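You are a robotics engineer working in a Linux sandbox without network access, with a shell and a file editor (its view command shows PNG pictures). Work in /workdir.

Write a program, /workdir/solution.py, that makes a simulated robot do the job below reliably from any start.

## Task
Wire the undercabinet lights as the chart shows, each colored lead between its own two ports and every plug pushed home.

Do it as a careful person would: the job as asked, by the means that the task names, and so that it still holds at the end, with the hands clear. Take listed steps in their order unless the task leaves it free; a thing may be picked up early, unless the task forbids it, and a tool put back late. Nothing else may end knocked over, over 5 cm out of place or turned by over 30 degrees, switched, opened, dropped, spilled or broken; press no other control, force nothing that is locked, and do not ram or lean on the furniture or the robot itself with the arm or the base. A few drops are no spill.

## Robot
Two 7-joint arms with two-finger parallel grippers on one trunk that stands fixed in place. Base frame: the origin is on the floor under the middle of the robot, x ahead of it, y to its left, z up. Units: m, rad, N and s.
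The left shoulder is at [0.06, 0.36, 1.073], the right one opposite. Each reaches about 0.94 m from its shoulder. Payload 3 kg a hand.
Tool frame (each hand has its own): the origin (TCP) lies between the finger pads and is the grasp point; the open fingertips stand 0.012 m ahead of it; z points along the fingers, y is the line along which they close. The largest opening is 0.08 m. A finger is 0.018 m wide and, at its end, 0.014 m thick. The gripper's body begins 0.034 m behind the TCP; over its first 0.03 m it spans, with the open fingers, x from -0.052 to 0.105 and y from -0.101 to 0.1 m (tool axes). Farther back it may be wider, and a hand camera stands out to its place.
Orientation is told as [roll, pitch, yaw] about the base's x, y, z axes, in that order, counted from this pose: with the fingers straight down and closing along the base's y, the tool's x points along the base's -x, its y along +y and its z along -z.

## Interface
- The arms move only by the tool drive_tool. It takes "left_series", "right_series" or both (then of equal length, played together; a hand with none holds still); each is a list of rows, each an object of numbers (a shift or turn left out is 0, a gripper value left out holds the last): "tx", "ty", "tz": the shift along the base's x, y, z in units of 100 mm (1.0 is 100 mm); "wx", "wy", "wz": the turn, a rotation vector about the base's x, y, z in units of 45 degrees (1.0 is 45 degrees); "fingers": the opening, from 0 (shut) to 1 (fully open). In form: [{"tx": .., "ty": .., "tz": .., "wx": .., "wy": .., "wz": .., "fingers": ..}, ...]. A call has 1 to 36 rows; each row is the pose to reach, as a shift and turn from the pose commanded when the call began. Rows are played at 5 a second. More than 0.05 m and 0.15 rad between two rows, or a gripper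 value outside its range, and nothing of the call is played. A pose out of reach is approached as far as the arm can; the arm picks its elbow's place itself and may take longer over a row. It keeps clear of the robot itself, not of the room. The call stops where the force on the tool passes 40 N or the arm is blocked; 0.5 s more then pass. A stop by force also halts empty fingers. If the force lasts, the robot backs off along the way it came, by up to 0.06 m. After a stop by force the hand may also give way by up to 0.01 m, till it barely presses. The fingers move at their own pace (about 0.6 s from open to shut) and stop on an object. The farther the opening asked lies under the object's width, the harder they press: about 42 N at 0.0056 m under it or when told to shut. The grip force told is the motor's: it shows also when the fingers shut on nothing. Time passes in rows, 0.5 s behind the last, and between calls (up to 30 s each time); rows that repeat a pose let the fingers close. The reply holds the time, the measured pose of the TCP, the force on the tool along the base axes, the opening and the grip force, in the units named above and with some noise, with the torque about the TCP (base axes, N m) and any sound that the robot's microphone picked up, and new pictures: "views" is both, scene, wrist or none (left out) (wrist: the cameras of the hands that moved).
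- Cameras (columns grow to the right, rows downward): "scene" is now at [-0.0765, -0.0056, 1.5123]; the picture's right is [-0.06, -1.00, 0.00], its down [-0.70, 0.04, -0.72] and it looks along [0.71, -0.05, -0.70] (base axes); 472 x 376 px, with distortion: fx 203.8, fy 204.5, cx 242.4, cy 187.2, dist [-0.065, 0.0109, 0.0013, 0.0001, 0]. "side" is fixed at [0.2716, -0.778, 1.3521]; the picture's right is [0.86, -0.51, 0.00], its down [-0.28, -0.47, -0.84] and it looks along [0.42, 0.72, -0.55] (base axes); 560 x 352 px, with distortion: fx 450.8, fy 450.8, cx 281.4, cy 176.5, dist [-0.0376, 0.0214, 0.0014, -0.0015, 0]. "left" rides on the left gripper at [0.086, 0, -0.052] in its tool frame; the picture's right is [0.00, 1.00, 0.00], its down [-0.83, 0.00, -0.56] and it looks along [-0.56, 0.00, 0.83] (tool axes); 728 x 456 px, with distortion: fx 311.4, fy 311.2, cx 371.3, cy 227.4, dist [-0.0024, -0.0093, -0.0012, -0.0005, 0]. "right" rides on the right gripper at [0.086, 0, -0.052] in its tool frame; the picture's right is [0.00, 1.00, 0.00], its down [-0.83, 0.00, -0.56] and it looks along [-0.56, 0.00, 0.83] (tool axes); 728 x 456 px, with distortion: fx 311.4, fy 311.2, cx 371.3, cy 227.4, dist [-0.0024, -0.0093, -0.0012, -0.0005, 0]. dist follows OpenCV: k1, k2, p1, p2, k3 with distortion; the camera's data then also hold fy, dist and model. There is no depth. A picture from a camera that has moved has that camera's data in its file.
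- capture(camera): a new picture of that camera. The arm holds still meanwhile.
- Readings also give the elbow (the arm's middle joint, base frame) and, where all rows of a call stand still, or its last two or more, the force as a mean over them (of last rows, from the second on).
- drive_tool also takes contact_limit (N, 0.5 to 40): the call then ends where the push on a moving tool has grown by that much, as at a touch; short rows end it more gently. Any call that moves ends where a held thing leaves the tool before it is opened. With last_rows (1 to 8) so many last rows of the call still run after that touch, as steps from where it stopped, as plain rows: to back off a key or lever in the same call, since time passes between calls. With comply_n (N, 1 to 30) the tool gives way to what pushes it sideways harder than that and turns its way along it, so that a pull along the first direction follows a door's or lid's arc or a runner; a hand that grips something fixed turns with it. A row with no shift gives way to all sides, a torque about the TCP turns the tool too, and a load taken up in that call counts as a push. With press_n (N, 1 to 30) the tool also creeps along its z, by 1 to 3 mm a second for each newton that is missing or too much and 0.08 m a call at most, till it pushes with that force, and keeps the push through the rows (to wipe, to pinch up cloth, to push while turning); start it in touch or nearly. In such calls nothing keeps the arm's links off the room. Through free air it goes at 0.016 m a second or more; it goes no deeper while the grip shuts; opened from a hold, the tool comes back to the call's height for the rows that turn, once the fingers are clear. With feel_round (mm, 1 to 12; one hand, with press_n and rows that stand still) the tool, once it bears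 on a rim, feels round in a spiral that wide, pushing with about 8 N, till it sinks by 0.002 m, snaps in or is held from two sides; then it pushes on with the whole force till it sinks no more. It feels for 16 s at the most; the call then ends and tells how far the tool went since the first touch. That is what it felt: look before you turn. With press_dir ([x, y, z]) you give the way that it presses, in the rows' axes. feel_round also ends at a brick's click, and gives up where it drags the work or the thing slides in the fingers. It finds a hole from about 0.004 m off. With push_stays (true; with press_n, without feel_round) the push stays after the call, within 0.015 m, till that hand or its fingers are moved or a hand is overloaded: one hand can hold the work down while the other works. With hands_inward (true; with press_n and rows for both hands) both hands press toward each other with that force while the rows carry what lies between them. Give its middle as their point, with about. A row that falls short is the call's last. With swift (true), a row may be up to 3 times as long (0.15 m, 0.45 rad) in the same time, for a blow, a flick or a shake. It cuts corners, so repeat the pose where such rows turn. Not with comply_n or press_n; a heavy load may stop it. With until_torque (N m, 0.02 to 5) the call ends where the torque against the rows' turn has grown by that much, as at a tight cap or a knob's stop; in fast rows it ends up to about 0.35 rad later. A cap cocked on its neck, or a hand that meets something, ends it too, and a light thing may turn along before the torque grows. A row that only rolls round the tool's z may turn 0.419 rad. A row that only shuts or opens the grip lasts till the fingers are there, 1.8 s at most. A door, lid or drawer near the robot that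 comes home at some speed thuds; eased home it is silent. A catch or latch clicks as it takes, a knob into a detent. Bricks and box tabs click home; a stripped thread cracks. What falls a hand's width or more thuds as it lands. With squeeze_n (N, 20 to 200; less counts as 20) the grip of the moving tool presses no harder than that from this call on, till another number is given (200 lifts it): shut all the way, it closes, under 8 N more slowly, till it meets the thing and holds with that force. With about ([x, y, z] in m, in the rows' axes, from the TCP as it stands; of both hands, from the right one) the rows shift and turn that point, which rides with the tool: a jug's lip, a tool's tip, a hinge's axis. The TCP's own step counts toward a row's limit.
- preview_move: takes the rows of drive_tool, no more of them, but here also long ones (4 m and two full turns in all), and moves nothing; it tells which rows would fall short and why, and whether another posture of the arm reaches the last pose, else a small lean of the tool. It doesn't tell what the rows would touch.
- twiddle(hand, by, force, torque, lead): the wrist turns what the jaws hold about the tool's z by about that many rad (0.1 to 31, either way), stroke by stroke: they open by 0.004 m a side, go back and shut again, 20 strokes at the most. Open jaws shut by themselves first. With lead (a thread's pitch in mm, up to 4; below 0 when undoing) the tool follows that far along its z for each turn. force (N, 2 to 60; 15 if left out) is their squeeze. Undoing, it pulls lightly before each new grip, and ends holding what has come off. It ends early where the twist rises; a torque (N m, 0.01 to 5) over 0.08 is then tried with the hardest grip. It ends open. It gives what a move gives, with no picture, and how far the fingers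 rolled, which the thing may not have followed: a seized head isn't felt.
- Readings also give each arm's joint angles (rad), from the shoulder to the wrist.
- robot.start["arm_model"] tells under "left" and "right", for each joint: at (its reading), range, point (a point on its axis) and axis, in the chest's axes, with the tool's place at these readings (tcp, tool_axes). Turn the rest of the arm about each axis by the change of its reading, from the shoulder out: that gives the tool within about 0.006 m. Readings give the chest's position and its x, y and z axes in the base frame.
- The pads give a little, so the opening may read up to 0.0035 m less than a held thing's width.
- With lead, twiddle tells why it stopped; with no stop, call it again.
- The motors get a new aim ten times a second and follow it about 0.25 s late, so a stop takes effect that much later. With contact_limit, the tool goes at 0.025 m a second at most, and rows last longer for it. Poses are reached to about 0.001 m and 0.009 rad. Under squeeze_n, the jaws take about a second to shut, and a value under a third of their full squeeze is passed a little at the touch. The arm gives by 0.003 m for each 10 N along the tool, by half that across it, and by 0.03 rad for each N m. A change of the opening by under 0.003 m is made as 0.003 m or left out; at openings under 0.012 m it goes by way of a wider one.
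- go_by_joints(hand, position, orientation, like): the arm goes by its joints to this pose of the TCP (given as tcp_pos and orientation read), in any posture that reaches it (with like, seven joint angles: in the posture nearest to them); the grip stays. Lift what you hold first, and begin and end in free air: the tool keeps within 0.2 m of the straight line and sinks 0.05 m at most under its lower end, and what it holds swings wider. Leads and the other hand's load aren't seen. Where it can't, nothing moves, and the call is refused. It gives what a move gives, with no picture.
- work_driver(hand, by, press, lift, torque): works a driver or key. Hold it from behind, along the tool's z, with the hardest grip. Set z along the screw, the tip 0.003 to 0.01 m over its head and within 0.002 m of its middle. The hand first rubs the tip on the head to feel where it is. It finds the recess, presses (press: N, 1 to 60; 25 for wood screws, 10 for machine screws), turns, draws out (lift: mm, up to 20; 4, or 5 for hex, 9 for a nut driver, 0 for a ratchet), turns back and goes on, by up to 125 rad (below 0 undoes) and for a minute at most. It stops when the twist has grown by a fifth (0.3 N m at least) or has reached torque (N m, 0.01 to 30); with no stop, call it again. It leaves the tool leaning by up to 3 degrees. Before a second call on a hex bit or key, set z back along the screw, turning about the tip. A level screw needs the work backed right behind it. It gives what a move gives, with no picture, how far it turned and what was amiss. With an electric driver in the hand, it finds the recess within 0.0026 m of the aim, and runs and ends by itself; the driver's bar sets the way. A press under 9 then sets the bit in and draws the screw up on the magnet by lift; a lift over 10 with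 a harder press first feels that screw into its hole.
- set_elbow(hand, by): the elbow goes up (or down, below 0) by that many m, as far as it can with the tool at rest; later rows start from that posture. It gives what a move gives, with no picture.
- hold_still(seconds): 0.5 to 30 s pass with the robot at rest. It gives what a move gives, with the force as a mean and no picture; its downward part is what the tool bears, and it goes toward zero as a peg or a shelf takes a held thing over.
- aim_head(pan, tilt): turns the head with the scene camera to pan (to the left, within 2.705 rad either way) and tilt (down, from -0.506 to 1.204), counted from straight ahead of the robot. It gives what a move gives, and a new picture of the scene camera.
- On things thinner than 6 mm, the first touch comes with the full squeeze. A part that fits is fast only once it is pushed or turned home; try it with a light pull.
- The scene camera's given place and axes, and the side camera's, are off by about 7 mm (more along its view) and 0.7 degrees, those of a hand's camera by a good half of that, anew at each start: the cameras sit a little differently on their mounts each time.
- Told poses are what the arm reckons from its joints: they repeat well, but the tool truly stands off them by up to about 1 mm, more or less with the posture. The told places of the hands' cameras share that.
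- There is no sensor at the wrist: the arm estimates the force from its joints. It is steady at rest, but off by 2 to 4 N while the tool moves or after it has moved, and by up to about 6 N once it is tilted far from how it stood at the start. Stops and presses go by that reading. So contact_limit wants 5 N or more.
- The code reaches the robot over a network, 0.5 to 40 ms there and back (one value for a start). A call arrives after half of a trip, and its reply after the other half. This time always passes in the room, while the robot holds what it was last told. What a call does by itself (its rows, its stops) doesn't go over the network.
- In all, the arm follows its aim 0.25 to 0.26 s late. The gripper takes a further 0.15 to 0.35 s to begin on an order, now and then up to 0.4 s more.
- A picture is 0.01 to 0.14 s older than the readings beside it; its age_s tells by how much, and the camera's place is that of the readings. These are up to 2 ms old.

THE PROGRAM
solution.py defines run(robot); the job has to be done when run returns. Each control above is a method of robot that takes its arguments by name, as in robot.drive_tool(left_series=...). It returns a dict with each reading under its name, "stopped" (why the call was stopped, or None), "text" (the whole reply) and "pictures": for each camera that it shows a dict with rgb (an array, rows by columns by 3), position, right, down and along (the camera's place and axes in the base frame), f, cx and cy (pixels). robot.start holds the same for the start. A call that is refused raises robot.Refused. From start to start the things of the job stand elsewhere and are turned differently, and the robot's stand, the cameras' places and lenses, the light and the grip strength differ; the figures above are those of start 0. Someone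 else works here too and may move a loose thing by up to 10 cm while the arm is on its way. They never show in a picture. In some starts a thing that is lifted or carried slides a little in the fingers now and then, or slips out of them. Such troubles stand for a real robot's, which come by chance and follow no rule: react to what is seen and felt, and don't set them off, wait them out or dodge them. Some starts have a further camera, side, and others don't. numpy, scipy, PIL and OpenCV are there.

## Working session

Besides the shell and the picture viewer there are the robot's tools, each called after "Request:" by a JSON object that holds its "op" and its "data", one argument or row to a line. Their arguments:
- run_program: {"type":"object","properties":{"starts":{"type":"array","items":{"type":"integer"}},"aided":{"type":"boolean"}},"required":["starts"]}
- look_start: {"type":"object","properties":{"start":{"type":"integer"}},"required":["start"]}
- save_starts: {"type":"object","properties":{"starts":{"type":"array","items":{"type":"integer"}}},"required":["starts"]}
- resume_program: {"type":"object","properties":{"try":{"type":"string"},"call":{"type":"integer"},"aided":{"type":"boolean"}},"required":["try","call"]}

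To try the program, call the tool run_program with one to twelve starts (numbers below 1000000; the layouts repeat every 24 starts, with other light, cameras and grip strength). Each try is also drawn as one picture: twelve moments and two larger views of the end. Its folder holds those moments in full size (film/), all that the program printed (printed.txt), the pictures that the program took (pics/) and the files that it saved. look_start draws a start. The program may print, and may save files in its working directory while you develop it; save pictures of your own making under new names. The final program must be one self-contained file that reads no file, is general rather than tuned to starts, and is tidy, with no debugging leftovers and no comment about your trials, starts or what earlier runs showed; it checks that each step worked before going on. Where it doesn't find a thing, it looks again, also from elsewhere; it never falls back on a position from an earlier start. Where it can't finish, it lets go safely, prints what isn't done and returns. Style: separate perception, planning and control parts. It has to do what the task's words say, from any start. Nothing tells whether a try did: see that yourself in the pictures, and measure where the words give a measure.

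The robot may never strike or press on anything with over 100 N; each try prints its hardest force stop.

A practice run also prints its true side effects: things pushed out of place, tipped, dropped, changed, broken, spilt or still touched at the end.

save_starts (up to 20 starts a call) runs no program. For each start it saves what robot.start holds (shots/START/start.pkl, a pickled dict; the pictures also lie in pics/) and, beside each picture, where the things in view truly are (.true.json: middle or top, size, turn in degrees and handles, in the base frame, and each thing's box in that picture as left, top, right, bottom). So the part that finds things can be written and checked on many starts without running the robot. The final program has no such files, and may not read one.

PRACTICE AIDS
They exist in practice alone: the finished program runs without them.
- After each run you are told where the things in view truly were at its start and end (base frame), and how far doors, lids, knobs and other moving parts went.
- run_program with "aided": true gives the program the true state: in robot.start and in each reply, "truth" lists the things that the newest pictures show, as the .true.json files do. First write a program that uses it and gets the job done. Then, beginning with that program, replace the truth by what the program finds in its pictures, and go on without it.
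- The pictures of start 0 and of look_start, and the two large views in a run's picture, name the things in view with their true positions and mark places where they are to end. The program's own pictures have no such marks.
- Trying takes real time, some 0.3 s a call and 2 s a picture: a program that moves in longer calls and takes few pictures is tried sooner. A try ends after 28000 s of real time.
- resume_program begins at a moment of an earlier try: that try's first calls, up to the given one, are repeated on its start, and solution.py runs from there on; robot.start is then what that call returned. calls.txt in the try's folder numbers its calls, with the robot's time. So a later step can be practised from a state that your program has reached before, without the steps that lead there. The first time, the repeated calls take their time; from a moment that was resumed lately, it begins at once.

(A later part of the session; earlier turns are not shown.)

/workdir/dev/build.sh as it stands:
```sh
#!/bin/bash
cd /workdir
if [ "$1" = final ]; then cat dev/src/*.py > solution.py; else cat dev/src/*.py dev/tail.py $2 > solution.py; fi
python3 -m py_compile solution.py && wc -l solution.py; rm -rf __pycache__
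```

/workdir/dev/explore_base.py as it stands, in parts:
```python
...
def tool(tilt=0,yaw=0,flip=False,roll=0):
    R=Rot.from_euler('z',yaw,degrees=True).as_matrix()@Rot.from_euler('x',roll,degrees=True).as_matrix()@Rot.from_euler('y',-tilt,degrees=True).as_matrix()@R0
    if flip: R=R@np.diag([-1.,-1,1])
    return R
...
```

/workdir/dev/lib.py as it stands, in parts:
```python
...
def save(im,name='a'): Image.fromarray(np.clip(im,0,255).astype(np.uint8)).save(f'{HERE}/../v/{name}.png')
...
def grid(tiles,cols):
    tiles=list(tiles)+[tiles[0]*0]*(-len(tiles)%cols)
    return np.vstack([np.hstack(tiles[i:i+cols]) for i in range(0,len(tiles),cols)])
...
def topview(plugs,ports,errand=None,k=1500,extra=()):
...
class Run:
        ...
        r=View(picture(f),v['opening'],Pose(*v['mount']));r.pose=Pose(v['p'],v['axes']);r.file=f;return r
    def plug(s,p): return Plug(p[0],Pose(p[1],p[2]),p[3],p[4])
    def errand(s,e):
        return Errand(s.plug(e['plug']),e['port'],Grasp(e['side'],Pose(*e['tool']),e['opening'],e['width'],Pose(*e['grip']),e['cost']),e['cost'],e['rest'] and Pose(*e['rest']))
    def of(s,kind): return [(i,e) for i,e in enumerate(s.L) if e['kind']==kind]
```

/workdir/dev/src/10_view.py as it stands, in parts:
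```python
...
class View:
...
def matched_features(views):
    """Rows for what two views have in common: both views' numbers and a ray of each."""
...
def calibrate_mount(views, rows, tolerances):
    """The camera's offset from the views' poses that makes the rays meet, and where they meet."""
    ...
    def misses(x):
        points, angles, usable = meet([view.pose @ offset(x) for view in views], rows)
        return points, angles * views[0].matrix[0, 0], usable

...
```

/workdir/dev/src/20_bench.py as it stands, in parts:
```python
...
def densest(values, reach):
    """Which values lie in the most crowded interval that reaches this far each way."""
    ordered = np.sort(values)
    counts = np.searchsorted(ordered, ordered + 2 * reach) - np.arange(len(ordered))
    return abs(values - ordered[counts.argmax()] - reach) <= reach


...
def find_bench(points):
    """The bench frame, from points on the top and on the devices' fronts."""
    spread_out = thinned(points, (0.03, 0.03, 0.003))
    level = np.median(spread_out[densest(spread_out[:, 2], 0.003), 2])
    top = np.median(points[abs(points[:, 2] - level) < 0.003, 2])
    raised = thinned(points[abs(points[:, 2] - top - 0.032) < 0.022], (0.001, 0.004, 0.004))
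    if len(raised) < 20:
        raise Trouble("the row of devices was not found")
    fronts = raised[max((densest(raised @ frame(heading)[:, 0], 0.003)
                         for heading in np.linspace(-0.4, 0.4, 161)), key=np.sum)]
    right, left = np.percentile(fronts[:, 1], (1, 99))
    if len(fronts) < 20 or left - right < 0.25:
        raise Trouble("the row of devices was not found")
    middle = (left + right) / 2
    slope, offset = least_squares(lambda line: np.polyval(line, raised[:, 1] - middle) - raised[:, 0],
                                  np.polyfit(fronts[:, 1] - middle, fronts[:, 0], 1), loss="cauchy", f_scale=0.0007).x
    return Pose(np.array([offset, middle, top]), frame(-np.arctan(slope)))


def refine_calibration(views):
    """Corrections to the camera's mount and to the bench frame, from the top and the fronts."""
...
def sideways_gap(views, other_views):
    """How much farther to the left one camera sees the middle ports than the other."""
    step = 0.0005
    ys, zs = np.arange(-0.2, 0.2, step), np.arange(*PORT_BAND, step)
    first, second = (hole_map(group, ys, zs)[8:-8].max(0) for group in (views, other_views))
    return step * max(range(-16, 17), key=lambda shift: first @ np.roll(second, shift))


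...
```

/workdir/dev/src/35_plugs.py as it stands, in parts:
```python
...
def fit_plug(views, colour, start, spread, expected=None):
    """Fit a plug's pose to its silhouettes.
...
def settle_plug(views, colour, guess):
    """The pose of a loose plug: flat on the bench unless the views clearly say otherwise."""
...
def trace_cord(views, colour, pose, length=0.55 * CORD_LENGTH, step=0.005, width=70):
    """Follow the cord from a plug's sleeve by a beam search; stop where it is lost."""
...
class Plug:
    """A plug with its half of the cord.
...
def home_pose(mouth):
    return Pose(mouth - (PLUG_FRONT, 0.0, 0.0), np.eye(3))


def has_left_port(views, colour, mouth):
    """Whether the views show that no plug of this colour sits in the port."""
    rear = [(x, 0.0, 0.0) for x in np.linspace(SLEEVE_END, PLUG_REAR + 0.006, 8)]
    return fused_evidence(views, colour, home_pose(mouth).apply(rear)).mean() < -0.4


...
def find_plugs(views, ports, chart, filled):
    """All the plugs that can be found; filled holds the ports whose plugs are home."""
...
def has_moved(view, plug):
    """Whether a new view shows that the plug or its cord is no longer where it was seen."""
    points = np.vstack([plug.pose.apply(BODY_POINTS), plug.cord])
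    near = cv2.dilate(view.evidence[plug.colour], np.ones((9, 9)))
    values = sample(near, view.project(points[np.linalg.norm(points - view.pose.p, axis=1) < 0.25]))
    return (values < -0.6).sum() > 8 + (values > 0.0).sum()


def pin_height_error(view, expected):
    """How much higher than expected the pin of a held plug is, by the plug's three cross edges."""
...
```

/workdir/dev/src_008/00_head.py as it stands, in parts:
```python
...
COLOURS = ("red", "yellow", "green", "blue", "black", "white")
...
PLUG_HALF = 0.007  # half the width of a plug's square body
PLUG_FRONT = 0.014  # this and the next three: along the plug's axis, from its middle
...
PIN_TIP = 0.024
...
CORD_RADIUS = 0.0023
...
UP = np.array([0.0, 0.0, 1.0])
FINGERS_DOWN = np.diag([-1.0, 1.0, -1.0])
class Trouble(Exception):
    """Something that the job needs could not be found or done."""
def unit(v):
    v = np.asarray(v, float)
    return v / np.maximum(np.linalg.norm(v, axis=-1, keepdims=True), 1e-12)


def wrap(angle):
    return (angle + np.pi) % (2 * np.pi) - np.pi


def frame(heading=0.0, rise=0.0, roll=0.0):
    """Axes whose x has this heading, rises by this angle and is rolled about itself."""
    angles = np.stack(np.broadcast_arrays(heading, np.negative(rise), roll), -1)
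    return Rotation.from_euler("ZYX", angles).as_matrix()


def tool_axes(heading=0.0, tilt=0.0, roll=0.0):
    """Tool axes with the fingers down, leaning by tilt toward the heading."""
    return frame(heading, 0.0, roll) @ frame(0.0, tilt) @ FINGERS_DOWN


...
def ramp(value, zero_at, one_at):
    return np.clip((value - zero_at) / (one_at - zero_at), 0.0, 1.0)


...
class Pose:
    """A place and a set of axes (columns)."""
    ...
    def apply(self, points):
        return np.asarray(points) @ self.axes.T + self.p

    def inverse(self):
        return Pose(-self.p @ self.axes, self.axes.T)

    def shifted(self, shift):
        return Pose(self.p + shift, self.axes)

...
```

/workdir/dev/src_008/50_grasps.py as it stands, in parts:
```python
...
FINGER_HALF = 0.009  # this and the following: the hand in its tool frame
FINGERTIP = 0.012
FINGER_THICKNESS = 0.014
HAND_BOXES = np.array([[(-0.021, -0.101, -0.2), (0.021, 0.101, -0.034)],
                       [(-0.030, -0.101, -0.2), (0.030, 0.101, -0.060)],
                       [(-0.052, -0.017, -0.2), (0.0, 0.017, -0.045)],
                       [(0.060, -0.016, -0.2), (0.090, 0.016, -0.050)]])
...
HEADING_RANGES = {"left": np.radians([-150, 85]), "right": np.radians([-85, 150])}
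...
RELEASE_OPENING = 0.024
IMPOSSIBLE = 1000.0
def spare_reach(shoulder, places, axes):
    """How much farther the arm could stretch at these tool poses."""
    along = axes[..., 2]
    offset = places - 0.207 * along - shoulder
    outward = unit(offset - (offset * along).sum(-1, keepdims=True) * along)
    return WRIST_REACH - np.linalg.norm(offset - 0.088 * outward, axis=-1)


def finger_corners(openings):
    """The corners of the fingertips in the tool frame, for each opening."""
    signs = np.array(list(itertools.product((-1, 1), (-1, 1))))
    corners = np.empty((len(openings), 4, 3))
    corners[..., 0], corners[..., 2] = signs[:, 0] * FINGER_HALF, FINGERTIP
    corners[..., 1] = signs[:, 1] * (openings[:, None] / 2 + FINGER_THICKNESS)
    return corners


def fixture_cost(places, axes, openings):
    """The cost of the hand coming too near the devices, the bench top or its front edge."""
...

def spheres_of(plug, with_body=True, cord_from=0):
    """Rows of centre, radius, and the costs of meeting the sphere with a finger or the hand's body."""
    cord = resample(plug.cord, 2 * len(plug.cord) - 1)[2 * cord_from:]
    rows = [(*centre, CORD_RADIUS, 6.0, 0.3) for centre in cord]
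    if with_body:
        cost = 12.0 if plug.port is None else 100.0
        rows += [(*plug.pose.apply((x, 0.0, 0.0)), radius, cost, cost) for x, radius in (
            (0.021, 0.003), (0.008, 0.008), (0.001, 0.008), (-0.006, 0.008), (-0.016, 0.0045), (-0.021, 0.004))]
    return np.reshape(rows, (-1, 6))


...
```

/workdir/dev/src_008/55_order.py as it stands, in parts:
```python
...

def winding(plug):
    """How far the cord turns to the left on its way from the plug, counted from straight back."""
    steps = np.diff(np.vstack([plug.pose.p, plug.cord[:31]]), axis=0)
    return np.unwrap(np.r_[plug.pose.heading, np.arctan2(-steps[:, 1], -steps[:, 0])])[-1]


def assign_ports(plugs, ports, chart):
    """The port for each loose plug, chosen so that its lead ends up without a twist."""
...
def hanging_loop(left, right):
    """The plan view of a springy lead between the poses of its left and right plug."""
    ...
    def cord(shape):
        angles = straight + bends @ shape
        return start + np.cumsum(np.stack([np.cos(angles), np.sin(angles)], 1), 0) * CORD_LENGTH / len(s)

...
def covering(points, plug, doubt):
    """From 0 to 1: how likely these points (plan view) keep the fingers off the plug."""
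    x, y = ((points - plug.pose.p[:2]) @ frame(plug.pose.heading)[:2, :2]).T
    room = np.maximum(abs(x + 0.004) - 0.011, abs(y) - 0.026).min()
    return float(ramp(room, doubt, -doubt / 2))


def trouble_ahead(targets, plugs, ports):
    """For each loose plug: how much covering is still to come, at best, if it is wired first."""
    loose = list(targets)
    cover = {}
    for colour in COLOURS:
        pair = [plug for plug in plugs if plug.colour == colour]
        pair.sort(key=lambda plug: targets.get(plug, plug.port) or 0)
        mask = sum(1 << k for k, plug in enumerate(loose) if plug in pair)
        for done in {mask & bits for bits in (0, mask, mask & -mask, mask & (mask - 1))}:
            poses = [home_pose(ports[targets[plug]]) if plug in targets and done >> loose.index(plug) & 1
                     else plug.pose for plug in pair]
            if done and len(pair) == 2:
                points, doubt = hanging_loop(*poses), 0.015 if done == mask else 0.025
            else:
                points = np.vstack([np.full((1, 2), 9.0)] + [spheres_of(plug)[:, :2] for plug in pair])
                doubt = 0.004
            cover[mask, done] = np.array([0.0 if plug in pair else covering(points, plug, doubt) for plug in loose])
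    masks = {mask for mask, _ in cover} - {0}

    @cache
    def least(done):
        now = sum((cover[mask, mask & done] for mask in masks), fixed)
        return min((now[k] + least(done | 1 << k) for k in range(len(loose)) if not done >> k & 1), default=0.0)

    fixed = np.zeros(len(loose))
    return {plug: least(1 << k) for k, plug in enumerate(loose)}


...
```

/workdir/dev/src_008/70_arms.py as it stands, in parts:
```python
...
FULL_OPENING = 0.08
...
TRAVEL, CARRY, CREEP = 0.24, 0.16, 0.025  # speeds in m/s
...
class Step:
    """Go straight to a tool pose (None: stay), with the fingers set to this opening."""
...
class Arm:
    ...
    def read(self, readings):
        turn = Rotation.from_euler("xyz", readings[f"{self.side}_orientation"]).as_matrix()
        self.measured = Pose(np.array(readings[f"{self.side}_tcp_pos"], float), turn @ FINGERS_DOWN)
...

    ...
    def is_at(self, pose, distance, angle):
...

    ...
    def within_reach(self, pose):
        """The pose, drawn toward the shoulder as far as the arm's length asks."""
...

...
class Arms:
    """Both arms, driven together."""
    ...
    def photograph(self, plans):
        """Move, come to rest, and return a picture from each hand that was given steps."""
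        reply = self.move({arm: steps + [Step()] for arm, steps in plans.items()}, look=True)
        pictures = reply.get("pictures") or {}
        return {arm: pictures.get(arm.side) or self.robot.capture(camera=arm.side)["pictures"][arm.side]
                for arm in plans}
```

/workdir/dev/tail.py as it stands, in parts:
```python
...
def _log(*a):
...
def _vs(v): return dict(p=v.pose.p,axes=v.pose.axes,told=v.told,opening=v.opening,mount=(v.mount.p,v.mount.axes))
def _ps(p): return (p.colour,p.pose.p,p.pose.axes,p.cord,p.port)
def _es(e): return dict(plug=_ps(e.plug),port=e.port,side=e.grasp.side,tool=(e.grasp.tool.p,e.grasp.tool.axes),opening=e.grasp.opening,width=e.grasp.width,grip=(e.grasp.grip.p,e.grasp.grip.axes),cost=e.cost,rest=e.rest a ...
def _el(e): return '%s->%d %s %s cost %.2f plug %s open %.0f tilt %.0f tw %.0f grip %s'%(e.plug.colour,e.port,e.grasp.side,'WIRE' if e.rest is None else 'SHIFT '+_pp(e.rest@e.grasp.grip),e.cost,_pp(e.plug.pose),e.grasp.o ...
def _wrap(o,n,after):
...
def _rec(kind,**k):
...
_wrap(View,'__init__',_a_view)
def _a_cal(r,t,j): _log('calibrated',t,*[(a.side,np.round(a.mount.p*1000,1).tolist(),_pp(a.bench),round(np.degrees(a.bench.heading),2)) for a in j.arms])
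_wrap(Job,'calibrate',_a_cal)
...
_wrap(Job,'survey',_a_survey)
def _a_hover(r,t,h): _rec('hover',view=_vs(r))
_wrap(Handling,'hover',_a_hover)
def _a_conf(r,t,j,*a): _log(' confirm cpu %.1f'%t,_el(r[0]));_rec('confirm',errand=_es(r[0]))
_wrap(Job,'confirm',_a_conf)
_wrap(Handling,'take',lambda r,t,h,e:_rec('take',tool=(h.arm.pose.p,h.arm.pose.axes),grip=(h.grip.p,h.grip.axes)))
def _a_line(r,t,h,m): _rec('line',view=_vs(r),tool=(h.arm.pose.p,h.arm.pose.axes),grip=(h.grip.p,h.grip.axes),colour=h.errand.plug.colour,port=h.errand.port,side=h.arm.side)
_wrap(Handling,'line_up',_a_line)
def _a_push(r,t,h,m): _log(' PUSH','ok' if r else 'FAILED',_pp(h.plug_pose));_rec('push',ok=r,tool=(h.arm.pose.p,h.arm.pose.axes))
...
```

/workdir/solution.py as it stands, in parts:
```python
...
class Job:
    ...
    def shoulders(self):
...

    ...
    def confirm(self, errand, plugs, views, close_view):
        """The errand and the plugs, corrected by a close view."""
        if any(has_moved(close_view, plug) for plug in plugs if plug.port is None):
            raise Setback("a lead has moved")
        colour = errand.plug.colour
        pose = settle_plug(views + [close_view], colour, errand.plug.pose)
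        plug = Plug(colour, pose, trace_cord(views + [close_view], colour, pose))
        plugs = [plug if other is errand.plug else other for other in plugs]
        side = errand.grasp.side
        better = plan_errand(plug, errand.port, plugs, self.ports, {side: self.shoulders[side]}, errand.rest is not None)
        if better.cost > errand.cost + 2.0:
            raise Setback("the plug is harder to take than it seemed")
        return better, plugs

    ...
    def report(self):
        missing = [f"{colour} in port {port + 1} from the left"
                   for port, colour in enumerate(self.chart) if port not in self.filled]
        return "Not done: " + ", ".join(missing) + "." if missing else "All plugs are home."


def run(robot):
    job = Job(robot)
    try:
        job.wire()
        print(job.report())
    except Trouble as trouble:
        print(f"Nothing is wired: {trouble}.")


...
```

```bash
cd /workdir/dev; python3 - <<'E'
p='src/20_bench.py';s=open(p).read()
s=s.replace('''    top = np.median(points[abs(points[:, 2] - level) < 0.003, 2])
''','''    heights = points[abs(points[:, 2] - level) < 0.008, 2]
    top = np.median(heights[densest(heights, 0.001)])
''')
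open(p,'w').write(s)

p='src/50_grasps.py';s=open(p).read()
a=s.index('def spheres_of')
s=s[:a]+'''def spheres_of(plug, body=True, cord=slice(None)):
    """Rows of centre, radius, and the costs of meeting the sphere with a finger or the hand's body."""
    rows = [(*centre, CORD_RADIUS, 6.0, 0.3) for centre in plug.cord[cord]]
    if body:
        cost = 12.0 if plug.port is None else 100.0
        rows += [(*plug.pose.apply((x, 0.0, 0.0)), radius, cost, cost) for x, radius in (
            (0.021, 0.003), (0.008, 0.008), (0.001, 0.008), (-0.006, 0.008), (-0.016, 0.0045), (-0.021, 0.004))]
    return np.reshape(rows, (-1, 6))


def clutter_cost(places, axes, openings, spheres, margin=0.0):
    """The cost of what the hand would land on or shut in, coming down along its fingers."""
    near = (spheres[:, :2] > places[:, :2].min(0) - 0.13) & (spheres[:, :2] < places[:, :2].max(0) + 0.13)
    spheres = spheres[near.all(1)]
    local = (spheres[:, :3] - places[:, None]) @ axes
    radii, finger_costs, body_costs = spheres[:, 3:].T
    x, y, z = np.moveaxis(local, 2, 0)
    outer = np.reshape(openings, (-1, 1)) / 2 + FINGER_THICKNESS + 0.012 * ramp(z, -0.006, -0.026)
    room = np.maximum.reduce([abs(x) - FINGER_HALF, abs(y) - outer, z - FINGERTIP + 0.002]) - radii
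    cost = (finger_costs * ramp(room, 0.005 + margin, -0.002) ** 2).max(1, initial=0.0)
    high = spheres[:, 2] > 0.015
    for start, end in HAND_BOXES:
        room = np.maximum(start - local[:, high], local[:, high] - end).max(-1) - radii[high]
        cost += (body_costs[high] * ramp(room, 0.004, -0.001) ** 2).max(1, initial=0.0)
    return cost


@dataclass(frozen=True, eq=False)
class Scene:
    """What the planner knows; misses are tool poses at which taking hold has failed."""

    plugs: list
    ports: np.ndarray
    shoulders: dict
    misses: list

    def partners(self, plug):
        return [other for other in self.plugs if other.colour == plug.colour and other is not plug]

    def spheres_around(self, plug, partner_cord=slice(None)):
        """The spheres of all the other plugs and their cords."""
        return np.vstack([np.zeros((0, 6))] + [
            spheres_of(other, cord=partner_cord if other.colour == plug.colour else slice(None))
            for other in self.plugs if other is not plug])

    def repetition_cost(self, places, axes):
        return sum(3.0 * (np.linalg.norm(places - miss.p, axis=1) < 0.008) * (axes[..., 1] @ miss.axes[:, 1] > 0.97)
                   for miss in self.misses)


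@dataclass(frozen=True, eq=False)
class Grasp:
    """A way to take hold; grip is the plug's pose in the tool frame once the fingers are shut."""

    side: str
    tool: Pose
    opening: float
    on_cord: bool
    grip: Pose
    cost: float


class Holds:
    """The many ways to close the fingers on one spot (a pose along a lead), as arrays."""

    def __init__(self, plug, spot, on_cord, spheres, scene, reverse=False):
        twist, tilt, slack, raised = (a.ravel() for a in np.meshgrid(
            np.radians([0, -10, 10, -20, 20, -32, 32]), np.radians([6, 12, 18, 24]), (0.013, 0.007),
            [0.0] if on_cord else (0.0, 0.004)))
        heading, rise = (spot.heading + np.pi, -spot.rise) if reverse else (spot.heading, spot.rise)
        width = 2 * (CORD_RADIUS if on_cord else PLUG_HALF)
        self.on_cord = on_cord
        self.headings = wrap(heading + twist)
        self.axes = tool_axes(self.headings, tilt + rise)
        self.openings = width / np.cos(twist) + 2 * FINGER_HALF * np.tan(abs(twist)) + slack
        sag = -np.einsum("nj,nmj->nm", self.axes[:, 2], finger_corners(self.openings)).min(1)
        lowest = (max(0.0, spot.p[2] - 0.016) if on_cord
                  else max(0.0012, spot.p[2] - 0.006 - FINGER_HALF * abs(np.sin(rise))))
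        self.places = spot.p - 0.007 * self.axes[..., 2]
        self.places[:, 2] = lowest + raised + sag
        self.costs = (0.8 * (twist / 0.5) ** 2 + 1.5 * abs(tilt - np.radians(12)) + 0.4 * (slack < 0.01)
                      + 1.5 * (raised > 0) + fixture_cost(self.places, self.axes, self.openings)
                      + clutter_cost(self.places, self.axes, self.openings, spheres)
                      + scene.repetition_cost(self.places, self.axes))
        plug_places = spot.p + frame(twist) @ (plug.pose.p - spot.p)
        self.grip_places = np.einsum("nji,nj->ni", self.axes, plug_places - self.places)
        self.grip_axes = self.axes.transpose(0, 2, 1) @ frame(plug.pose.heading + twist, plug.pose.rise)

    def best(self, side, shoulder, extra_costs):
        low, high = HEADING_RANGES[side]
        usable = (self.headings > low) & (self.headings < high)
        costs = np.where(usable, self.costs + reach_cost(shoulder, self.places, self.axes), IMPOSSIBLE) + extra_costs
        k = costs.argmin()
        return Grasp(side, Pose(self.places[k], self.axes[k]), self.openings[k], self.on_cord,
                     Pose(self.grip_places[k], self.grip_axes[k]), costs[k])


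def body_spot(plug, along):
    return plug.pose @ Pose(np.array([along, 0.0, 0.0]), np.eye(3))


def cord_spot(plug, k):
    x, y, z = unit(plug.cord[k - 1] - plug.cord[k + 1])
    return Pose(plug.cord[k], frame(np.arctan2(y, x), np.clip(np.arcsin(z), -0.2, 0.2)))


def wiring_grasp(plug, mouth, scene):
    """The best grasp with which one hand can take the plug and push it into this port."""
    spheres = np.vstack([scene.spheres_around(plug), spheres_of(plug, False, slice(12, None))])
    grasps = []
    for along, extra in ((-0.002, 0.0), (-0.005, 0.15), (-0.008, 0.7)):
        holds = Holds(plug, body_spot(plug, along), False, spheres, scene)
        axes = holds.grip_axes.transpose(0, 2, 1)
        places = home_pose(mouth).p - np.einsum("nij,nj->ni", axes, holds.grip_places)
        at_port = extra + fixture_cost(places, axes, np.full(len(places), RELEASE_OPENING))
        grasps += [holds.best(side, shoulder, at_port + reach_cost(shoulder, places + (0.01, 0.0, 0.0), axes))
                   for side, shoulder in scene.shoulders.items()]
    return min(grasps, key=lambda grasp: grasp.cost)


def shifting_grasps(plug, scene):
    """For each hand, the best grasp on the plug or its cord that is good enough to move it."""
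    spheres = scene.spheres_around(plug)
    spots = [(cord_spot(plug, k), True, 0.6 + 0.1 * k) for k in range(1, min(len(plug.cord) - 2, 26), 2)]
    if not plug.hidden:
        spots += [(body_spot(plug, along), False, 20 * abs(along)) for along in (0.008, 0.001, -0.006, -0.011)]
    grasps = {side: [] for side in scene.shoulders}
    for spot, on_cord, extra in spots:
        for reverse in (False, True)[:1 + (abs(spot.heading) > 1.0)]:
            holds = Holds(plug, spot, on_cord, spheres, scene, reverse)
            for side, shoulder in scene.shoulders.items():
                grasps[side].append(holds.best(side, shoulder, extra))
    return [min(group, key=lambda grasp: grasp.cost) for group in grasps.values() if group]


def resting_place(grasp, plug, mouth, scene):
    """Where to lay a held plug so that it is easy to wire: the tool's pose and its cost."""
    x, y, heading = (a.ravel() for a in np.meshgrid(np.arange(-0.2, -0.06, 0.015),
                                                    plug.pose.p[1] + np.arange(-0.15, 0.151, 0.015),
                                                    np.radians([0, -25, 25, -60, 60])))
    spots = np.stack([x, y, np.full_like(x, PLUG_HALF)], 1)
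    held = grasp.tool @ grasp.grip
    turn = wrap(heading - held.heading)
    axes = frame(turn) @ grasp.tool.axes
    places = spots + frame(turn) @ (grasp.tool.p - held.p)
    places[:, 2] = grasp.tool.p[2] + 0.001 - (0.0 if grasp.on_cord else max(held.p[2] - PLUG_HALF, 0.0))
    slack = grasp.on_cord * np.linalg.norm(grasp.grip.p)
    moved = np.linalg.norm(spots - plug.pose.p, axis=1)

    costs = 2.0 * moved + 4.0 * ramp(moved, 0.02 + 0.5 * slack, 0.01) + 4.0 * abs(y - mouth[1]) + 1.2 * heading ** 2
    costs += 0.3 * abs(turn) + ramp(x, -0.1, -0.06) * (1.0 + 6.0 * abs(heading)) + 0.5 * ramp(x, -0.17, -0.2)
    for partner in scene.partners(plug):
        span = np.linalg.norm(spots - partner.pose.p, axis=1)
        costs += 5.0 * ramp(span, 0.19, 0.28) + 2.0 * ramp(span, 0.07, 0.03)
    low, high = HEADING_RANGES[grasp.side]
    tool_heading = Pose(grasp.tool.p, grasp.tool.axes @ FINGERS_DOWN).heading + turn
    costs[(tool_heading < low) | (tool_heading > high) | (abs(turn) > 2.4)] = IMPOSSIBLE
    costs += fixture_cost(places, axes, np.full(len(places), grasp.opening))
    costs += reach_cost(scene.shoulders[grasp.side], places, axes)
    usual = tool_axes(0.0, np.radians(18))
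    onward = [np.minimum(spare_reach(shoulder, spots + 0.008 * UP, usual), 0.02)
              for shoulder in scene.shoulders.values() if spare_reach(shoulder, mouth + 0.008 * UP, usual) > -0.01]
    costs += 30.0 * (0.02 - np.max(onward or [0.0], 0))

    few = np.argsort(costs)[:400]
    spheres = scene.spheres_around(plug, partner_cord=slice(14))
    costs = costs[few] + 0.5 * clutter_cost(places[few], axes[few], grasp.opening, spheres)
    costs += clutter_cost(spots[few] + (-0.003, 0.0, 0.007), tool_axes(heading[few], np.radians(12)),
                          0.027, spheres, margin=0.012 + 0.2 * slack)
    best = few[costs.argmin()]
    return Pose(places[best], axes[best]), costs.min()


'''
s=s.replace('''def finger_corners(''','''def reach_cost(shoulder, places, axes):
    spare = spare_reach(shoulder, places, axes)
    return np.where(spare > 0.0, 0.3 * ramp(spare, 0.04, 0.0) + 0.1 * ramp(spare, 0.3, 0.0), IMPOSSIBLE)


def finger_corners(''')
open(p,'w').write(s)

p='src/55_order.py';s=open(p).read()
a=s.index('def trouble_ahead')
s=s[:a]+'''def covering_by_lead(pair, wired, loose, targets, ports):
    """How much one lead covers each loose plug once these of its plugs are wired."""
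    pair = sorted(pair, key=lambda plug: targets.get(plug, plug.port))
    if not wired or len(pair) < 2:
        points = np.vstack([spheres_of(plug)[:, :2] for plug in pair])
        return np.array([0.0 if plug in pair else covering(points, plug, 0.004) for plug in loose])
    loop = hanging_loop(*(home_pose(ports[targets[plug]]) if plug in wired else plug.pose for plug in pair))
    wired_end = (loop if pair[0] in wired else loop[::-1])[:len(loop) // 3]
    doubt = 0.025 if any(plug in loose and plug not in wired for plug in pair) else 0.015
    return np.array([covering(wired_end if plug in pair else loop, plug, doubt) for plug in loose])


def trouble_ahead(targets, scene):
    """For each loose plug: how much covering is still to come, at best, if it is wired first."""
    loose = list(targets)
    pairs = [pair for colour in COLOURS if (pair := [plug for plug in scene.plugs if plug.colour == colour])]

    @cache
    def covered(lead, wired):
        return covering_by_lead(pairs[lead], wired, loose, targets, scene.ports)

    @cache
    def least(wired):
        now = sum(covered(lead, wired.intersection(pair)) for lead, pair in enumerate(pairs))
        return min((now[k] + least(wired | {plug}) for k, plug in enumerate(loose) if plug not in wired), default=0.0)

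    return {plug: least(frozenset([plug])) for plug in loose}


@dataclass(frozen=True, eq=False)
class Errand:
    """Take a plug and wire it to its port or, if rest is given, only lay it down there."""

    plug: Plug
    port: int
    grasp: Grasp | None
    cost: float
    rest: Pose | None = None


def plan_errand(plug, port, scene, shifting):
    errands = [Errand(plug, port, None, IMPOSSIBLE)]
    if shifting:
        for grasp in shifting_grasps(plug, scene):
            if grasp.cost < IMPOSSIBLE:
                rest, cost = resting_place(grasp, plug, scene.ports[port], scene)
                errands.append(Errand(plug, port, grasp, SHIFTING_COST + grasp.cost + 0.3 * cost, rest))
    elif not plug.hidden:
        grasp = wiring_grasp(plug, scene.ports[port], scene)
        errands.append(Errand(plug, port, grasp, grasp.cost))
    return min(errands, key=lambda errand: errand.cost)


def next_errand(scene, chart, tries):
    """The most promising errand, or None; tries counts earlier errands by port and kind."""
    targets = assign_ports(scene.plugs, scene.ports, chart)
    ahead = trouble_ahead(targets, scene)
    best, least = None, IMPOSSIBLE / 10
    for shifting, (plug, port) in itertools.product((False, True), targets.items()):
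        burden = (2.5 * (ahead[plug] - min(ahead.values())) + (1.5 if shifting else 0.5) * tries[port, shifting]
                  + 4.0 * plug.hidden)
        if burden + SHIFTING_COST * shifting < least:
            errand = plan_errand(plug, port, scene, shifting)
            if errand.cost + burden < least:
                best, least = errand, errand.cost + burden
    return best


'''
s=s.replace('''-------


def winding''','''-------

SHIFTING_COST = 2.0


def winding''')
open(p,'w').write(s)
E
cat > src/75_hand.py <<'E'
# --------------------------------------------------------------------------------------
# Control: handling a plug
# --------------------------------------------------------------------------------------

CARRY_HEIGHT = 0.064
STAND_OFF = 0.038  # how far short of home the plug is lined up with its port
PIN_LENGTH = PIN_TIP - PLUG_FRONT


class Setback(Exception):
    """A step did not work; the hand lets go and the scene is looked at afresh."""


def backed_off(pose, distance):
    return pose.shifted(-distance * pose.axes[:, 2])


def rest_step(arm):
    """Out of the other arm's way and well above the bench."""
    return Step(Pose(np.array([-0.24, arm.shoulder[1] + 0.06 * arm.sign, 0.23]), FINGERS_DOWN))


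class Handling:
    """One hand's dealings with one plug."""

    def __init__(self, arms, grasp):
        self.arms = arms
        self.arm = arms.by_side[grasp.side]
        self.grasp = grasp
        self.grip = grasp.grip

    def move(self, *steps, **options):
        return self.arms.move({self.arm: list(steps)}, **options)

    @property
    def plug_pose(self):
        return self.arm.pose @ self.grip

    def tool_for(self, plug_pose):
        return plug_pose @ self.grip.inverse()

    def hover(self):
        """Bring the hand over the plug, the other out of its way, and return a close view."""
        other = self.arms.other(self.arm)
        above = backed_off(self.grasp.tool, 0.06)
        steps = [Step(backed_off(above, 0.05), TRAVEL, self.grasp.opening), Step(above), Step()]
        self.arms.move({other: [rest_step(other)], self.arm: steps})
        if not self.arm.is_at(above, 0.005, 0.05):
            raise Setback("the hand did not get over the plug")
        return self.arm.view(self.arms.capture(self.arm))

    def take(self, grasp):
        """Come down on the plug and shut the fingers."""
        self.grasp, self.grip = grasp, grasp.grip
        above = backed_off(grasp.tool, 0.06)
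        steps = [Step(backed_off(grasp.tool, 0.035), CARRY, grasp.opening)]
        if not self.arm.is_at(above, 0.003, 0.03) or abs(self.arm.opening - grasp.opening) > 0.003:
            steps[:0] = [Step(above, CARRY, grasp.opening)] * 2
        self.move(*steps)
        self.move(Step(grasp.tool, CREEP), pressing=True, contact_limit=10.0)
        if not self.arm.is_at(grasp.tool, 0.005, 0.04):
            raise Setback("something kept the fingers from coming down")
        self.move(Step(opening=0.0), pressing=True)
        if not grasp.on_cord:
            x, _, z = self.arm.pose.inverse().apply((grasp.tool @ grasp.grip).p)
            self.grip = Pose(np.array([x, 0.0, z]), grasp.grip.axes)
        self.check_hold()

    def check_hold(self):
        low, high = (0.0008, 0.0145) if self.grasp.on_cord else (2 * PLUG_HALF - 0.0035, 2 * PLUG_HALF + 0.001)
        if not low < self.arm.opening < high:
            raise Setback("the fingers do not hold the plug")

    def carry_to(self, tool):
        """The steps that take the plug clear of the devices, up, over and down to this tool pose."""
        pose, steps = self.arm.pose, []
        if not self.grasp.on_cord and self.plug_pose.apply((PIN_TIP, 0.0, 0.0))[0] > -0.002:
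            pose = pose.shifted((-0.004 - PIN_LENGTH, 0.0, 0.0))
            steps.append(Step(pose, 2 * CREEP))
        steps += [Step(way.shifted(max(CARRY_HEIGHT - (way @ self.grip).p[2], 0.0) * UP), CARRY) for way in (pose, tool)]
        return steps + [Step(tool, CARRY)]

    def line_up(self, mouth):
        """Carry the plug in front of its port and see how it now sits in the fingers."""
        ahead = self.tool_for(home_pose(mouth).shifted((-STAND_OFF, 0.0, 0.0)))
        view = self.arm.view(self.arms.photograph({self.arm: self.carry_to(ahead)})[self.arm])
        self.check_hold()
        if not self.arm.is_at(ahead, 0.006, 0.06):
            raise Setback("the plug could not be carried to its port")
        error = pin_height_error(view, self.plug_pose)
        self.grip = self.grip.shifted(self.grip.axes[:, 2] * error * ramp(abs(error), 0.0008, 0.002))
        return view

    def push_home(self, mouth):
        """Push the plug into the port, feeling for the hole if need be; return whether it holds."""
        home = home_pose(mouth)

        def go(limit, speed, *depths):
            steps = [Step(self.tool_for(home.shifted((depth, 0.0, 0.0))), speed) for depth in depths]
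            return self.move(*steps, pressing=True, contact_limit=limit)

        def feel():
            return self.move(Step(), Step(), pressing=True, press_n=20.0, feel_round=7.0,
                             press_dir=self.arm.bench.axes[:, 0].tolist())

        def snapped(reply):
            return "snap" in reply["text"]

        def gap():
            return home.p[0] - self.plug_pose.p[0]

        if snapped(go(12.0, CREEP, -0.018, -0.003)):
            return True
        if gap() < PIN_LENGTH + 0.001 and snapped(go(33.0, 0.7 * CREEP, 0.009)):
            return True
        if snapped(feel()):
            return True
        home = Pose(np.r_[home.p[0], self.plug_pose.p[1:]], home.axes)
        if snapped(go(40.0, CREEP, 0.012)):
            return True
        go(5.0, CREEP, 0.0 - gap())
        return bool(go(10.0, 0.4 * CREEP, -PIN_LENGTH)["stopped"]) and gap() < 0.003

    def lay_down(self, tool):
        """Set the plug down at this tool pose and let go."""
        self.move(*self.carry_to(tool.shifted(0.012 * UP)))
        self.move(Step(tool, CREEP), pressing=True, contact_limit=8.0)
        self.let_go()

    def let_go(self):
        """Ease off any push, open the fingers a little and draw the hand up."""
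        pose = self.arm.pose
        self.move(Step(pose, CARRY), Step(opening=max(self.arm.opening, RELEASE_OPENING)), pressing=True)
        self.move(Step(backed_off(pose, max(0.12 - pose.p[2], 0.0)), CARRY))


E
cat > src/90_job.py <<'E'
# --------------------------------------------------------------------------------------
# The job
# --------------------------------------------------------------------------------------

MOST_ERRANDS = 28

# Places to look from, for both hands at once: x, the distance to the hand's own side,
# a shift to the left, z, and the tilt and heading in degrees.
OVERVIEW = ((0.60, 0.19, 0.0, 0.0, 0, 0), (0.66, 0.19, -0.06, -0.03, 12, 30),
            (0.70, 0.19, 0.0, -0.05, 22, 0), (0.66, 0.19, 0.06, -0.03, 12, -30))
PORT_VIEWS = (((-0.12, 0.19, 0.07, 0.2, 15, -35), (-0.10, 0.19, 0.0, 0.14, 25, 0), (-0.12, 0.19, -0.07, 0.2, 15, 35)),
              ((-0.12, 0.28, 0.0, 0.14, 25, 0),), ((-0.12, 0.14, 0.0, 0.14, 30, 0),))
SURVEYS = (((-0.08, 0.15, 0.0, 0.21, -15, 0), (-0.17, 0.24, 0.0, 0.19, 0, 0)),
           ((-0.12, 0.36, 0.0, 0.22, -8, 0), (-0.24, 0.15, 0.0, 0.22, -8, 0)),
           ((-0.09, 0.27, 0.0, 0.17, -15, 0), (-0.2, 0.15, 0.0, 0.17, 0, 0)))
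INSPECTION = ((-0.07, 0.14, 0.0, 0.15, -15, 0), (-0.07, 0.26, 0.0, 0.15, -15, 0))
CHART_VIEWS = ((-0.08, 0.0, 0.0, 0.26, 40, 0), (-0.04, 0.06, 0.0, 0.28, 45, 0), (-0.14, -0.05, 0.0, 0.26, 45, 0))
ASIDE = (-0.18, 0.36, 0.0, 0.22, 5, 0)


def lookout(arm, place):
    x, outward, shift, z, tilt, heading = place
    pose = Pose(np.array([x, outward * arm.sign + shift, z]), tool_axes(np.radians(heading), np.radians(tilt)))
    return [Step(arm.within_reach(pose), TRAVEL, FULL_OPENING)]


def first_that_works(attempt, choices):
    """The result of the attempt for the first choice with which it raises no Trouble."""
    for choice in choices[:-1]:
        try:
            return attempt(choice)
        except Trouble:
            continue
    return attempt(choices[-1])


class Setup:
    """Finds the bench, the chart and the ports, and calibrates the hand cameras on the way."""

    def __init__(self, arms):
        self.arms = arms
        self.album = {arm: [(arms.robot.start["pictures"][arm.side], arm.opening)] for arm in arms}
        self.middle = 0.6 * np.mean([arm.pose.p[1] for arm in arms]) - 0.03
        self.height = min(arm.pose.p[2] for arm in arms) - 0.05

    def photograph(self, places):
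        for arm, picture in self.arms.photograph({arm: lookout(arm, place) for arm, place in places.items()}).items():
            self.album[arm].append((picture, arm.opening))

    def views(self, arm):
        return [arm.view(*entry) for entry in self.album[arm]]

    def find_bench(self, shift):
        """Look around from high above for the bench and the row of devices."""
        for place in np.array(OVERVIEW) + (shift, 0.0, self.middle + shift, self.height, 0.0, 0.0):
            self.photograph(dict.fromkeys(self.arms, place))
        mounts, points = {}, {}
        for arm in self.arms:
            views = self.views(arm)
            mounts[arm], points[arm] = calibrate_mount(views, matched_features(views), (24.0, 9.0, 3.0, 1.8))
        bench = find_bench(np.vstack(list(points.values())))
        for arm in self.arms:
            arm.mount, arm.bench = mounts[arm], bench

    def read_chart(self, choice):
        place, arm = choice
        self.photograph({arm: place, self.arms.other(arm): ASIDE})
        return read_chart(arm.view(*self.album[arm][-1]))

    def find_ports(self, places):
        """Look at the devices from close by, settle where each arm reckons them, and find the ports."""
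        for place in places:
            self.photograph(dict.fromkeys(self.arms, place))
        for arm in [*self.arms] * 2:
            mount, bench = refine_calibration(self.views(arm))
            arm.mount, arm.bench = arm.mount @ mount, arm.bench @ bench
        gap = sideways_gap(*map(self.views, self.arms))
        for arm in self.arms:
            arm.bench = arm.bench.shifted(arm.bench.axes[:, 1] * arm.sign * gap / 2)
        return find_ports([view for arm in self.arms for view in self.views(arm)], 2 * len(COLOURS))

    def ports_and_chart(self):
        first_that_works(self.find_bench, (0.0, -0.04, 0.04))
        ports = first_that_works(self.find_ports, PORT_VIEWS)
        nearer_first = sorted(self.arms, key=lambda arm: abs(arm.shoulder[1]))
        return ports, first_that_works(self.read_chart, list(itertools.product(CHART_VIEWS, nearer_first)))


class Wiring:
    """Surveys the leads and runs errands until every plug is home."""

    def __init__(self, arms, ports, chart):
        self.arms, self.ports, self.chart = arms, ports, chart
        self.filled = set()
        self.tries = Counter()
        self.misses = []

    def look_from(self, places):
        return [arm.view(picture) for place in places
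                for arm, picture in self.arms.photograph({arm: lookout(arm, place) for arm in self.arms}).items()]

    def survey(self):
        """Find the plugs and choose an errand, looking from further places while no sure one turns up."""
        views = []
        for places in SURVEYS:
            views += self.look_from(places)
            self.filled = {port for port in self.filled if not has_left_port(views, self.chart[port], self.ports[port])}
            scene = Scene(find_plugs(views, self.ports, self.chart, self.filled), self.ports,
                          {arm.side: arm.shoulder for arm in self.arms}, self.misses)
            errand = next_errand(scene, self.chart, self.tries)
            if errand and not errand.plug.hidden:
                break
        return errand, scene, views

    def all_home(self):
        """Once every port counts as filled, look closely whether each plug still sits home."""
        if len(self.filled) == len(self.ports):
            views = self.look_from(INSPECTION)
            self.filled = {port for port in self.filled if not any(
                test(views, self.chart[port], self.ports[port]) for test in (has_left_port, stands_out))}
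        return len(self.filled) == len(self.ports)

    @staticmethod
    def confirm(errand, scene, views, close_view):
        """The errand and the scene, corrected by a close view."""
        if any(has_moved(close_view, plug) for plug in scene.plugs if plug.port is None):
            raise Setback("a lead has moved")
        if errand.plug.hidden:
            return errand, scene
        colour, side, views = errand.plug.colour, errand.grasp.side, views + [close_view]
        pose = settle_plug(views, colour, errand.plug.pose)
        plug = Plug(colour, pose, trace_cord(views, colour, pose))
        scene = replace(scene, plugs=[plug if other is errand.plug else other for other in scene.plugs])
        better = plan_errand(plug, errand.port, replace(scene, shoulders={side: scene.shoulders[side]}),
                             errand.rest is not None)
        if better.cost > errand.cost + 2.0:
            raise Setback("the plug is harder to take than it seemed")
        return better, scene

    def carry_out(self, errand, scene, views):
        hand = Handling(self.arms, errand.grasp)
        mouth = self.ports[errand.port]
        self.tries[errand.port, errand.rest is not None] += 1
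        try:
            errand, scene = self.confirm(errand, scene, views, hand.hover())
            hand.take(errand.grasp)
            if errand.rest is not None:
                return hand.lay_down(errand.rest)
            hand.line_up(mouth)
            if not hand.push_home(mouth):
                return hand.lay_down(resting_place(errand.grasp, errand.plug, mouth, scene)[0])
            self.filled.add(errand.port)
        except (Setback, self.arms.robot.Refused):
            self.misses.append(errand.grasp.tool)
        hand.let_go()

    def wire(self):
        for _ in range(MOST_ERRANDS):
            errand, scene, views = self.survey()
            if errand is None:
                break
            self.carry_out(errand, scene, views)
            if self.all_home():
                break
        self.arms.move({arm: [rest_step(arm)] for arm in self.arms})

    def report(self):
        missing = [f"{colour} in port {port + 1} from the left"
                   for port, colour in enumerate(self.chart) if port not in self.filled]
        return "Not done: " + ", ".join(missing) + "." if missing else "All plugs are home."


def run(robot):
    arms = Arms(robot)
    try:
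        wiring = Wiring(arms, *Setup(arms).ports_and_chart())
    except Trouble as trouble:
        print(f"Nothing is wired: {trouble}.")
        return
    wiring.wire()
    print(wiring.report())
E
python3 - <<'E'
p='/workdir/dev/src/70_arms.py';s=open(p).read()
s=s.replace('''        return {arm: pictures.get(arm.side) or self.robot.capture(camera=arm.side)["pictures"][arm.side]
                for arm in plans}
''','''        return {arm: pictures.get(arm.side) or self.capture(arm) for arm in plans}

    def capture(self, arm):
        return self.robot.capture(camera=arm.side)["pictures"][arm.side]
''')
open(p,'w').write(s)
p='/workdir/dev/tail.py';s=open(p).read()
s=s.replace("(p.colour,p.pose.p,p.pose.axes,p.cord,p.port)","(p.colour,p.pose.p,p.pose.axes,p.cord,p.port,p.hidden)").replace("width=e.grasp.width","on_cord=e.grasp.on_cord")
a,b=s.index('def _a_cal'),s.index('def _a_hover')
s=s[:a]+'''def _a_cal(r,t,j,*a): _log('calibrated',t,*[(a.side,np.round(a.mount.p*1000,1).tolist(),np.round(a.bench.p*1000,1).tolist(),float(round(np.degrees(a.bench.heading),2))) for a in j.arms])
_wrap(Setup,'find_bench',_a_cal);_wrap(Setup,'find_ports',_a_cal);_wrap(Setup,'read_chart',lambda *a:0)
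def _a_ports(r,t,j):
    _log('ports',r[0][:,1],r[0][0,2],''.join(c[0] if c!='black' else 'k' for c in r[1]));_rec('setup',ports=r[0],chart=r[1],arms={a.side:(a.mount.p,a.mount.axes,a.bench.p,a.bench.axes) for a in j.arms})
_wrap(Setup,'ports_and_chart',_a_ports)
def _a_survey(r,t,j):
    e,scene,views=r;plugs=scene.plugs;_log('SURVEY',sum(x['kind']=='survey' for x in _L),'cpu %.1f'%t,'views',len(views),'plugs',len(plugs),[p.colour for p in plugs if p.hidden] or '','filled',sorted(j.filled),e and _el(e));_rec('survey',views=[_vs(v) for v in views],plugs=[_ps(p) for p in plugs],errand=e and _es(e),filled=set(j.filled),tries=dict(j.tries),misses=[(m.p,m.axes) for m in j.misses])
_wrap(Wiring,'survey',_a_survey)
def _a_look(r,t,j,places):
    if places is INSPECTION:
        _rec('inspect',views=[_vs(v) for v in r]);_log('INSPECT',[round(1000*float((fit_plug(r,c,home_pose(m).shifted((-0.002,0,0)),np.array([0.008,0.001,0.001,0.01,0.01,0.02])).p-home_pose(m).p)[0]),1) for c,m in zip(j.chart,j.ports)])
_wrap(Wiring,'look_from',_a_look)
'''+s[b:]
s=s.replace("def _a_conf(r,t,j,*a)","def _a_conf(r,t,*a)").replace("_wrap(Job,'confirm',_a_conf)","_wrap(Wiring,'confirm',_a_conf);Wiring.confirm=staticmethod(Wiring.confirm)")
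s=s.replace(",colour=h.errand.plug.colour,port=h.errand.port,side",",side")
s=s.replace("_wrap(Handling,'line_up',_a_line)","_wrap(Handling,'line_up',_a_line);_wrap(globals(),'pin_height_error',lambda r,*a:abs(r)>0.0015 and _log(' PIN %.1f'%(1000*r)))")
open(p,'w').write(s)
p='/workdir/dev/lib.py';s=open(p).read()
s=s.replace("p[3],p[4])","*p[3:])").replace("e['width'],","e.get('on_cord'),")
s+='''    def scene(s,e): return Scene([s.plug(p) for p in e['plugs']],s.ports,s.sh,[Pose(*m) for m in e.get('misses',[])])
def el(e): return e and '%s->%d %s %s cost %.2f plug %s h%.0f tilt %.0f'%(e.plug.colour,e.port,e.grasp.side,'WIRE' if e.rest is None else 'SHIFT %s h%.0f d%.0f'%(((e.rest@e.grasp.grip).p[:2]*1000).round(),np.degrees((e.rest@e.grasp.grip).heading),1000*np.linalg.norm(e.grasp.grip.p)),e.cost,(e.plug.pose.p*1000).round(),np.degrees(e.plug.pose.heading),np.degrees(np.arcsin(e.grasp.grip.axes[2,0])))
'''
open(p,'w').write(s)
E
cat > t21.py <<'E'
from lib import *
R=Run(sys.argv[1]);rows=[]
for n in map(int,sys.argv[2:]):
    i,e=R.of('survey')[n];V=[R.view(v) for v in e['views']];t=time.time()
    P=find_plugs(V,R.ports,R.chart,e['filled']);t1=time.time()
    sc=replace(R.scene(e),plugs=P);E=next_errand(sc,R.chart,Counter(e.get('tries',{})))
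    print(n,len(P),[p.colour for p in P if p.hidden],el(E),'%.1f %.1f'%(t1-t,time.time()-t1))
    rows.append(topview(P,R.ports,E,800))
save(grid(rows,2))
E
python3 t21.py 008_start1 0 1 4 5 7 8 9 11;  python3 t21.py 008_start12 0 4 9 10 13; python3 t21.py 008_start4 0 4 11 12 13 14;./build.sh
```

```text
0 12 [] green->11 right WIRE cost 0.32 plug [ -87. -312.    7.] h-6 tilt 12 1.0 0.2
1 12 [] green->11 right WIRE cost 0.32 plug [ -87. -312.    7.] h-6 tilt 12 0.9 0.1
4 12 [] blue->7 right WIRE cost 0.35 plug [-53.  52.   7.] h10 tilt 12 0.9 0.1
5 12 [] blue->7 right WIRE cost 0.36 plug [-53.  52.   7.] h10 tilt 12 0.9 0.1
7 12 [] black->4 right SHIFT [-140.  -71.] h0 d33 cost 3.38 plug [-45.   4.   7.] h12 tilt 23 0.9 0.7
8 12 ['black'] red->0 left SHIFT [-95. 368.] h0 d118 cost 4.93 plug [-74. 233.   7.] h8 tilt 10 0.8 0.6
9 12 ['black'] red->0 left WIRE cost 4.09 plug [-80. 231.   7.] h19 tilt 12 0.9 0.3
11 12 ['black'] yellow->3 left WIRE cost 1.60 plug [-74. 236.   7.] h-7 tilt 24 0.8 0.1
0 12 [] red->2 left WIRE cost 0.60 plug [-42. 178.   7.] h22 tilt 18 1.0 0.1
4 12 [] green->11 right WIRE cost 0.40 plug [-101. -254.    7.] h-64 tilt 12 1.0 0.1
9 12 [] black->4 right SHIFT [-110.  111.] h0 d42 cost 3.10 plug [-52. -39.   7.] h-19 tilt 23 0.9 0.5
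10 12 ['white'] yellow->3 left WIRE cost 2.08 plug [-63. 233.   7.] h-5 tilt 24 0.9 0.5
13 12 [] white->10 right SHIFT [-140. -307.] h25 d109 cost 5.00 plug [ -33. -157.    7.] h2 tilt 19 0.7 0.2
0 12 [] white->9 right WIRE cost 0.32 plug [ -63. -236.    7.] h-15 tilt 12 0.9 0.2
4 12 [] green->8 right WIRE cost 0.43 plug [ -43. -350.    7.] h-4 tilt 18 0.9 0.1
11 12 [] black->4 right SHIFT [-95.  64.] h-0 d104 cost 4.67 plug [-43.   4.   7.] h12 tilt 9 0.8 0.5
12 12 [] black->4 right SHIFT [-95.  64.] h-0 d104 cost 4.58 plug [-43.   4.   7.] h12 tilt 9 0.7 0.5
13 12 [] black->4 right SHIFT [-110.   34.] h0 d104 cost 4.82 plug [-43.   4.   7.] h12 tilt 9 0.7 0.4
14 12 [] black->4 right SHIFT [-110.   34.] h0 d94 cost 4.77 plug [-44.   4.   7.] h12 tilt 9 0.7 0.4
1595 solution.py
```

```bash
cd /workdir/dev; python3 - <<'E'
p='src/50_grasps.py';s=open(p).read()
s=s.replace('''        span = np.linalg.norm(spots - partner.pose.p, axis=1)
        costs += 5.0 * ramp(span, 0.19, 0.28) + 2.0 * ramp(span, 0.07, 0.03)
''','''        span = np.linalg.norm(spots - partner.pose.p, axis=1)
        costs += 5.0 * ramp(span, 0.19, 0.28) + 2.0 * ramp(span, 0.07, 0.03)
        if partner.port is not None:
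            costs += 3.0 * ramp((y - partner.pose.p[1]) * np.sign(mouth[1] - partner.pose.p[1]), 0.06, 0.02)
''')
open(p,'w').write(s)
E
python3 t21.py 008_start1 7; ./build.sh
```

```text
7 12 [] black->4 right SHIFT [-80. 109.] h0 d33 cost 3.43 plug [-45.   4.   7.] h12 tilt 23 0.9 0.7
1597 solution.py
```

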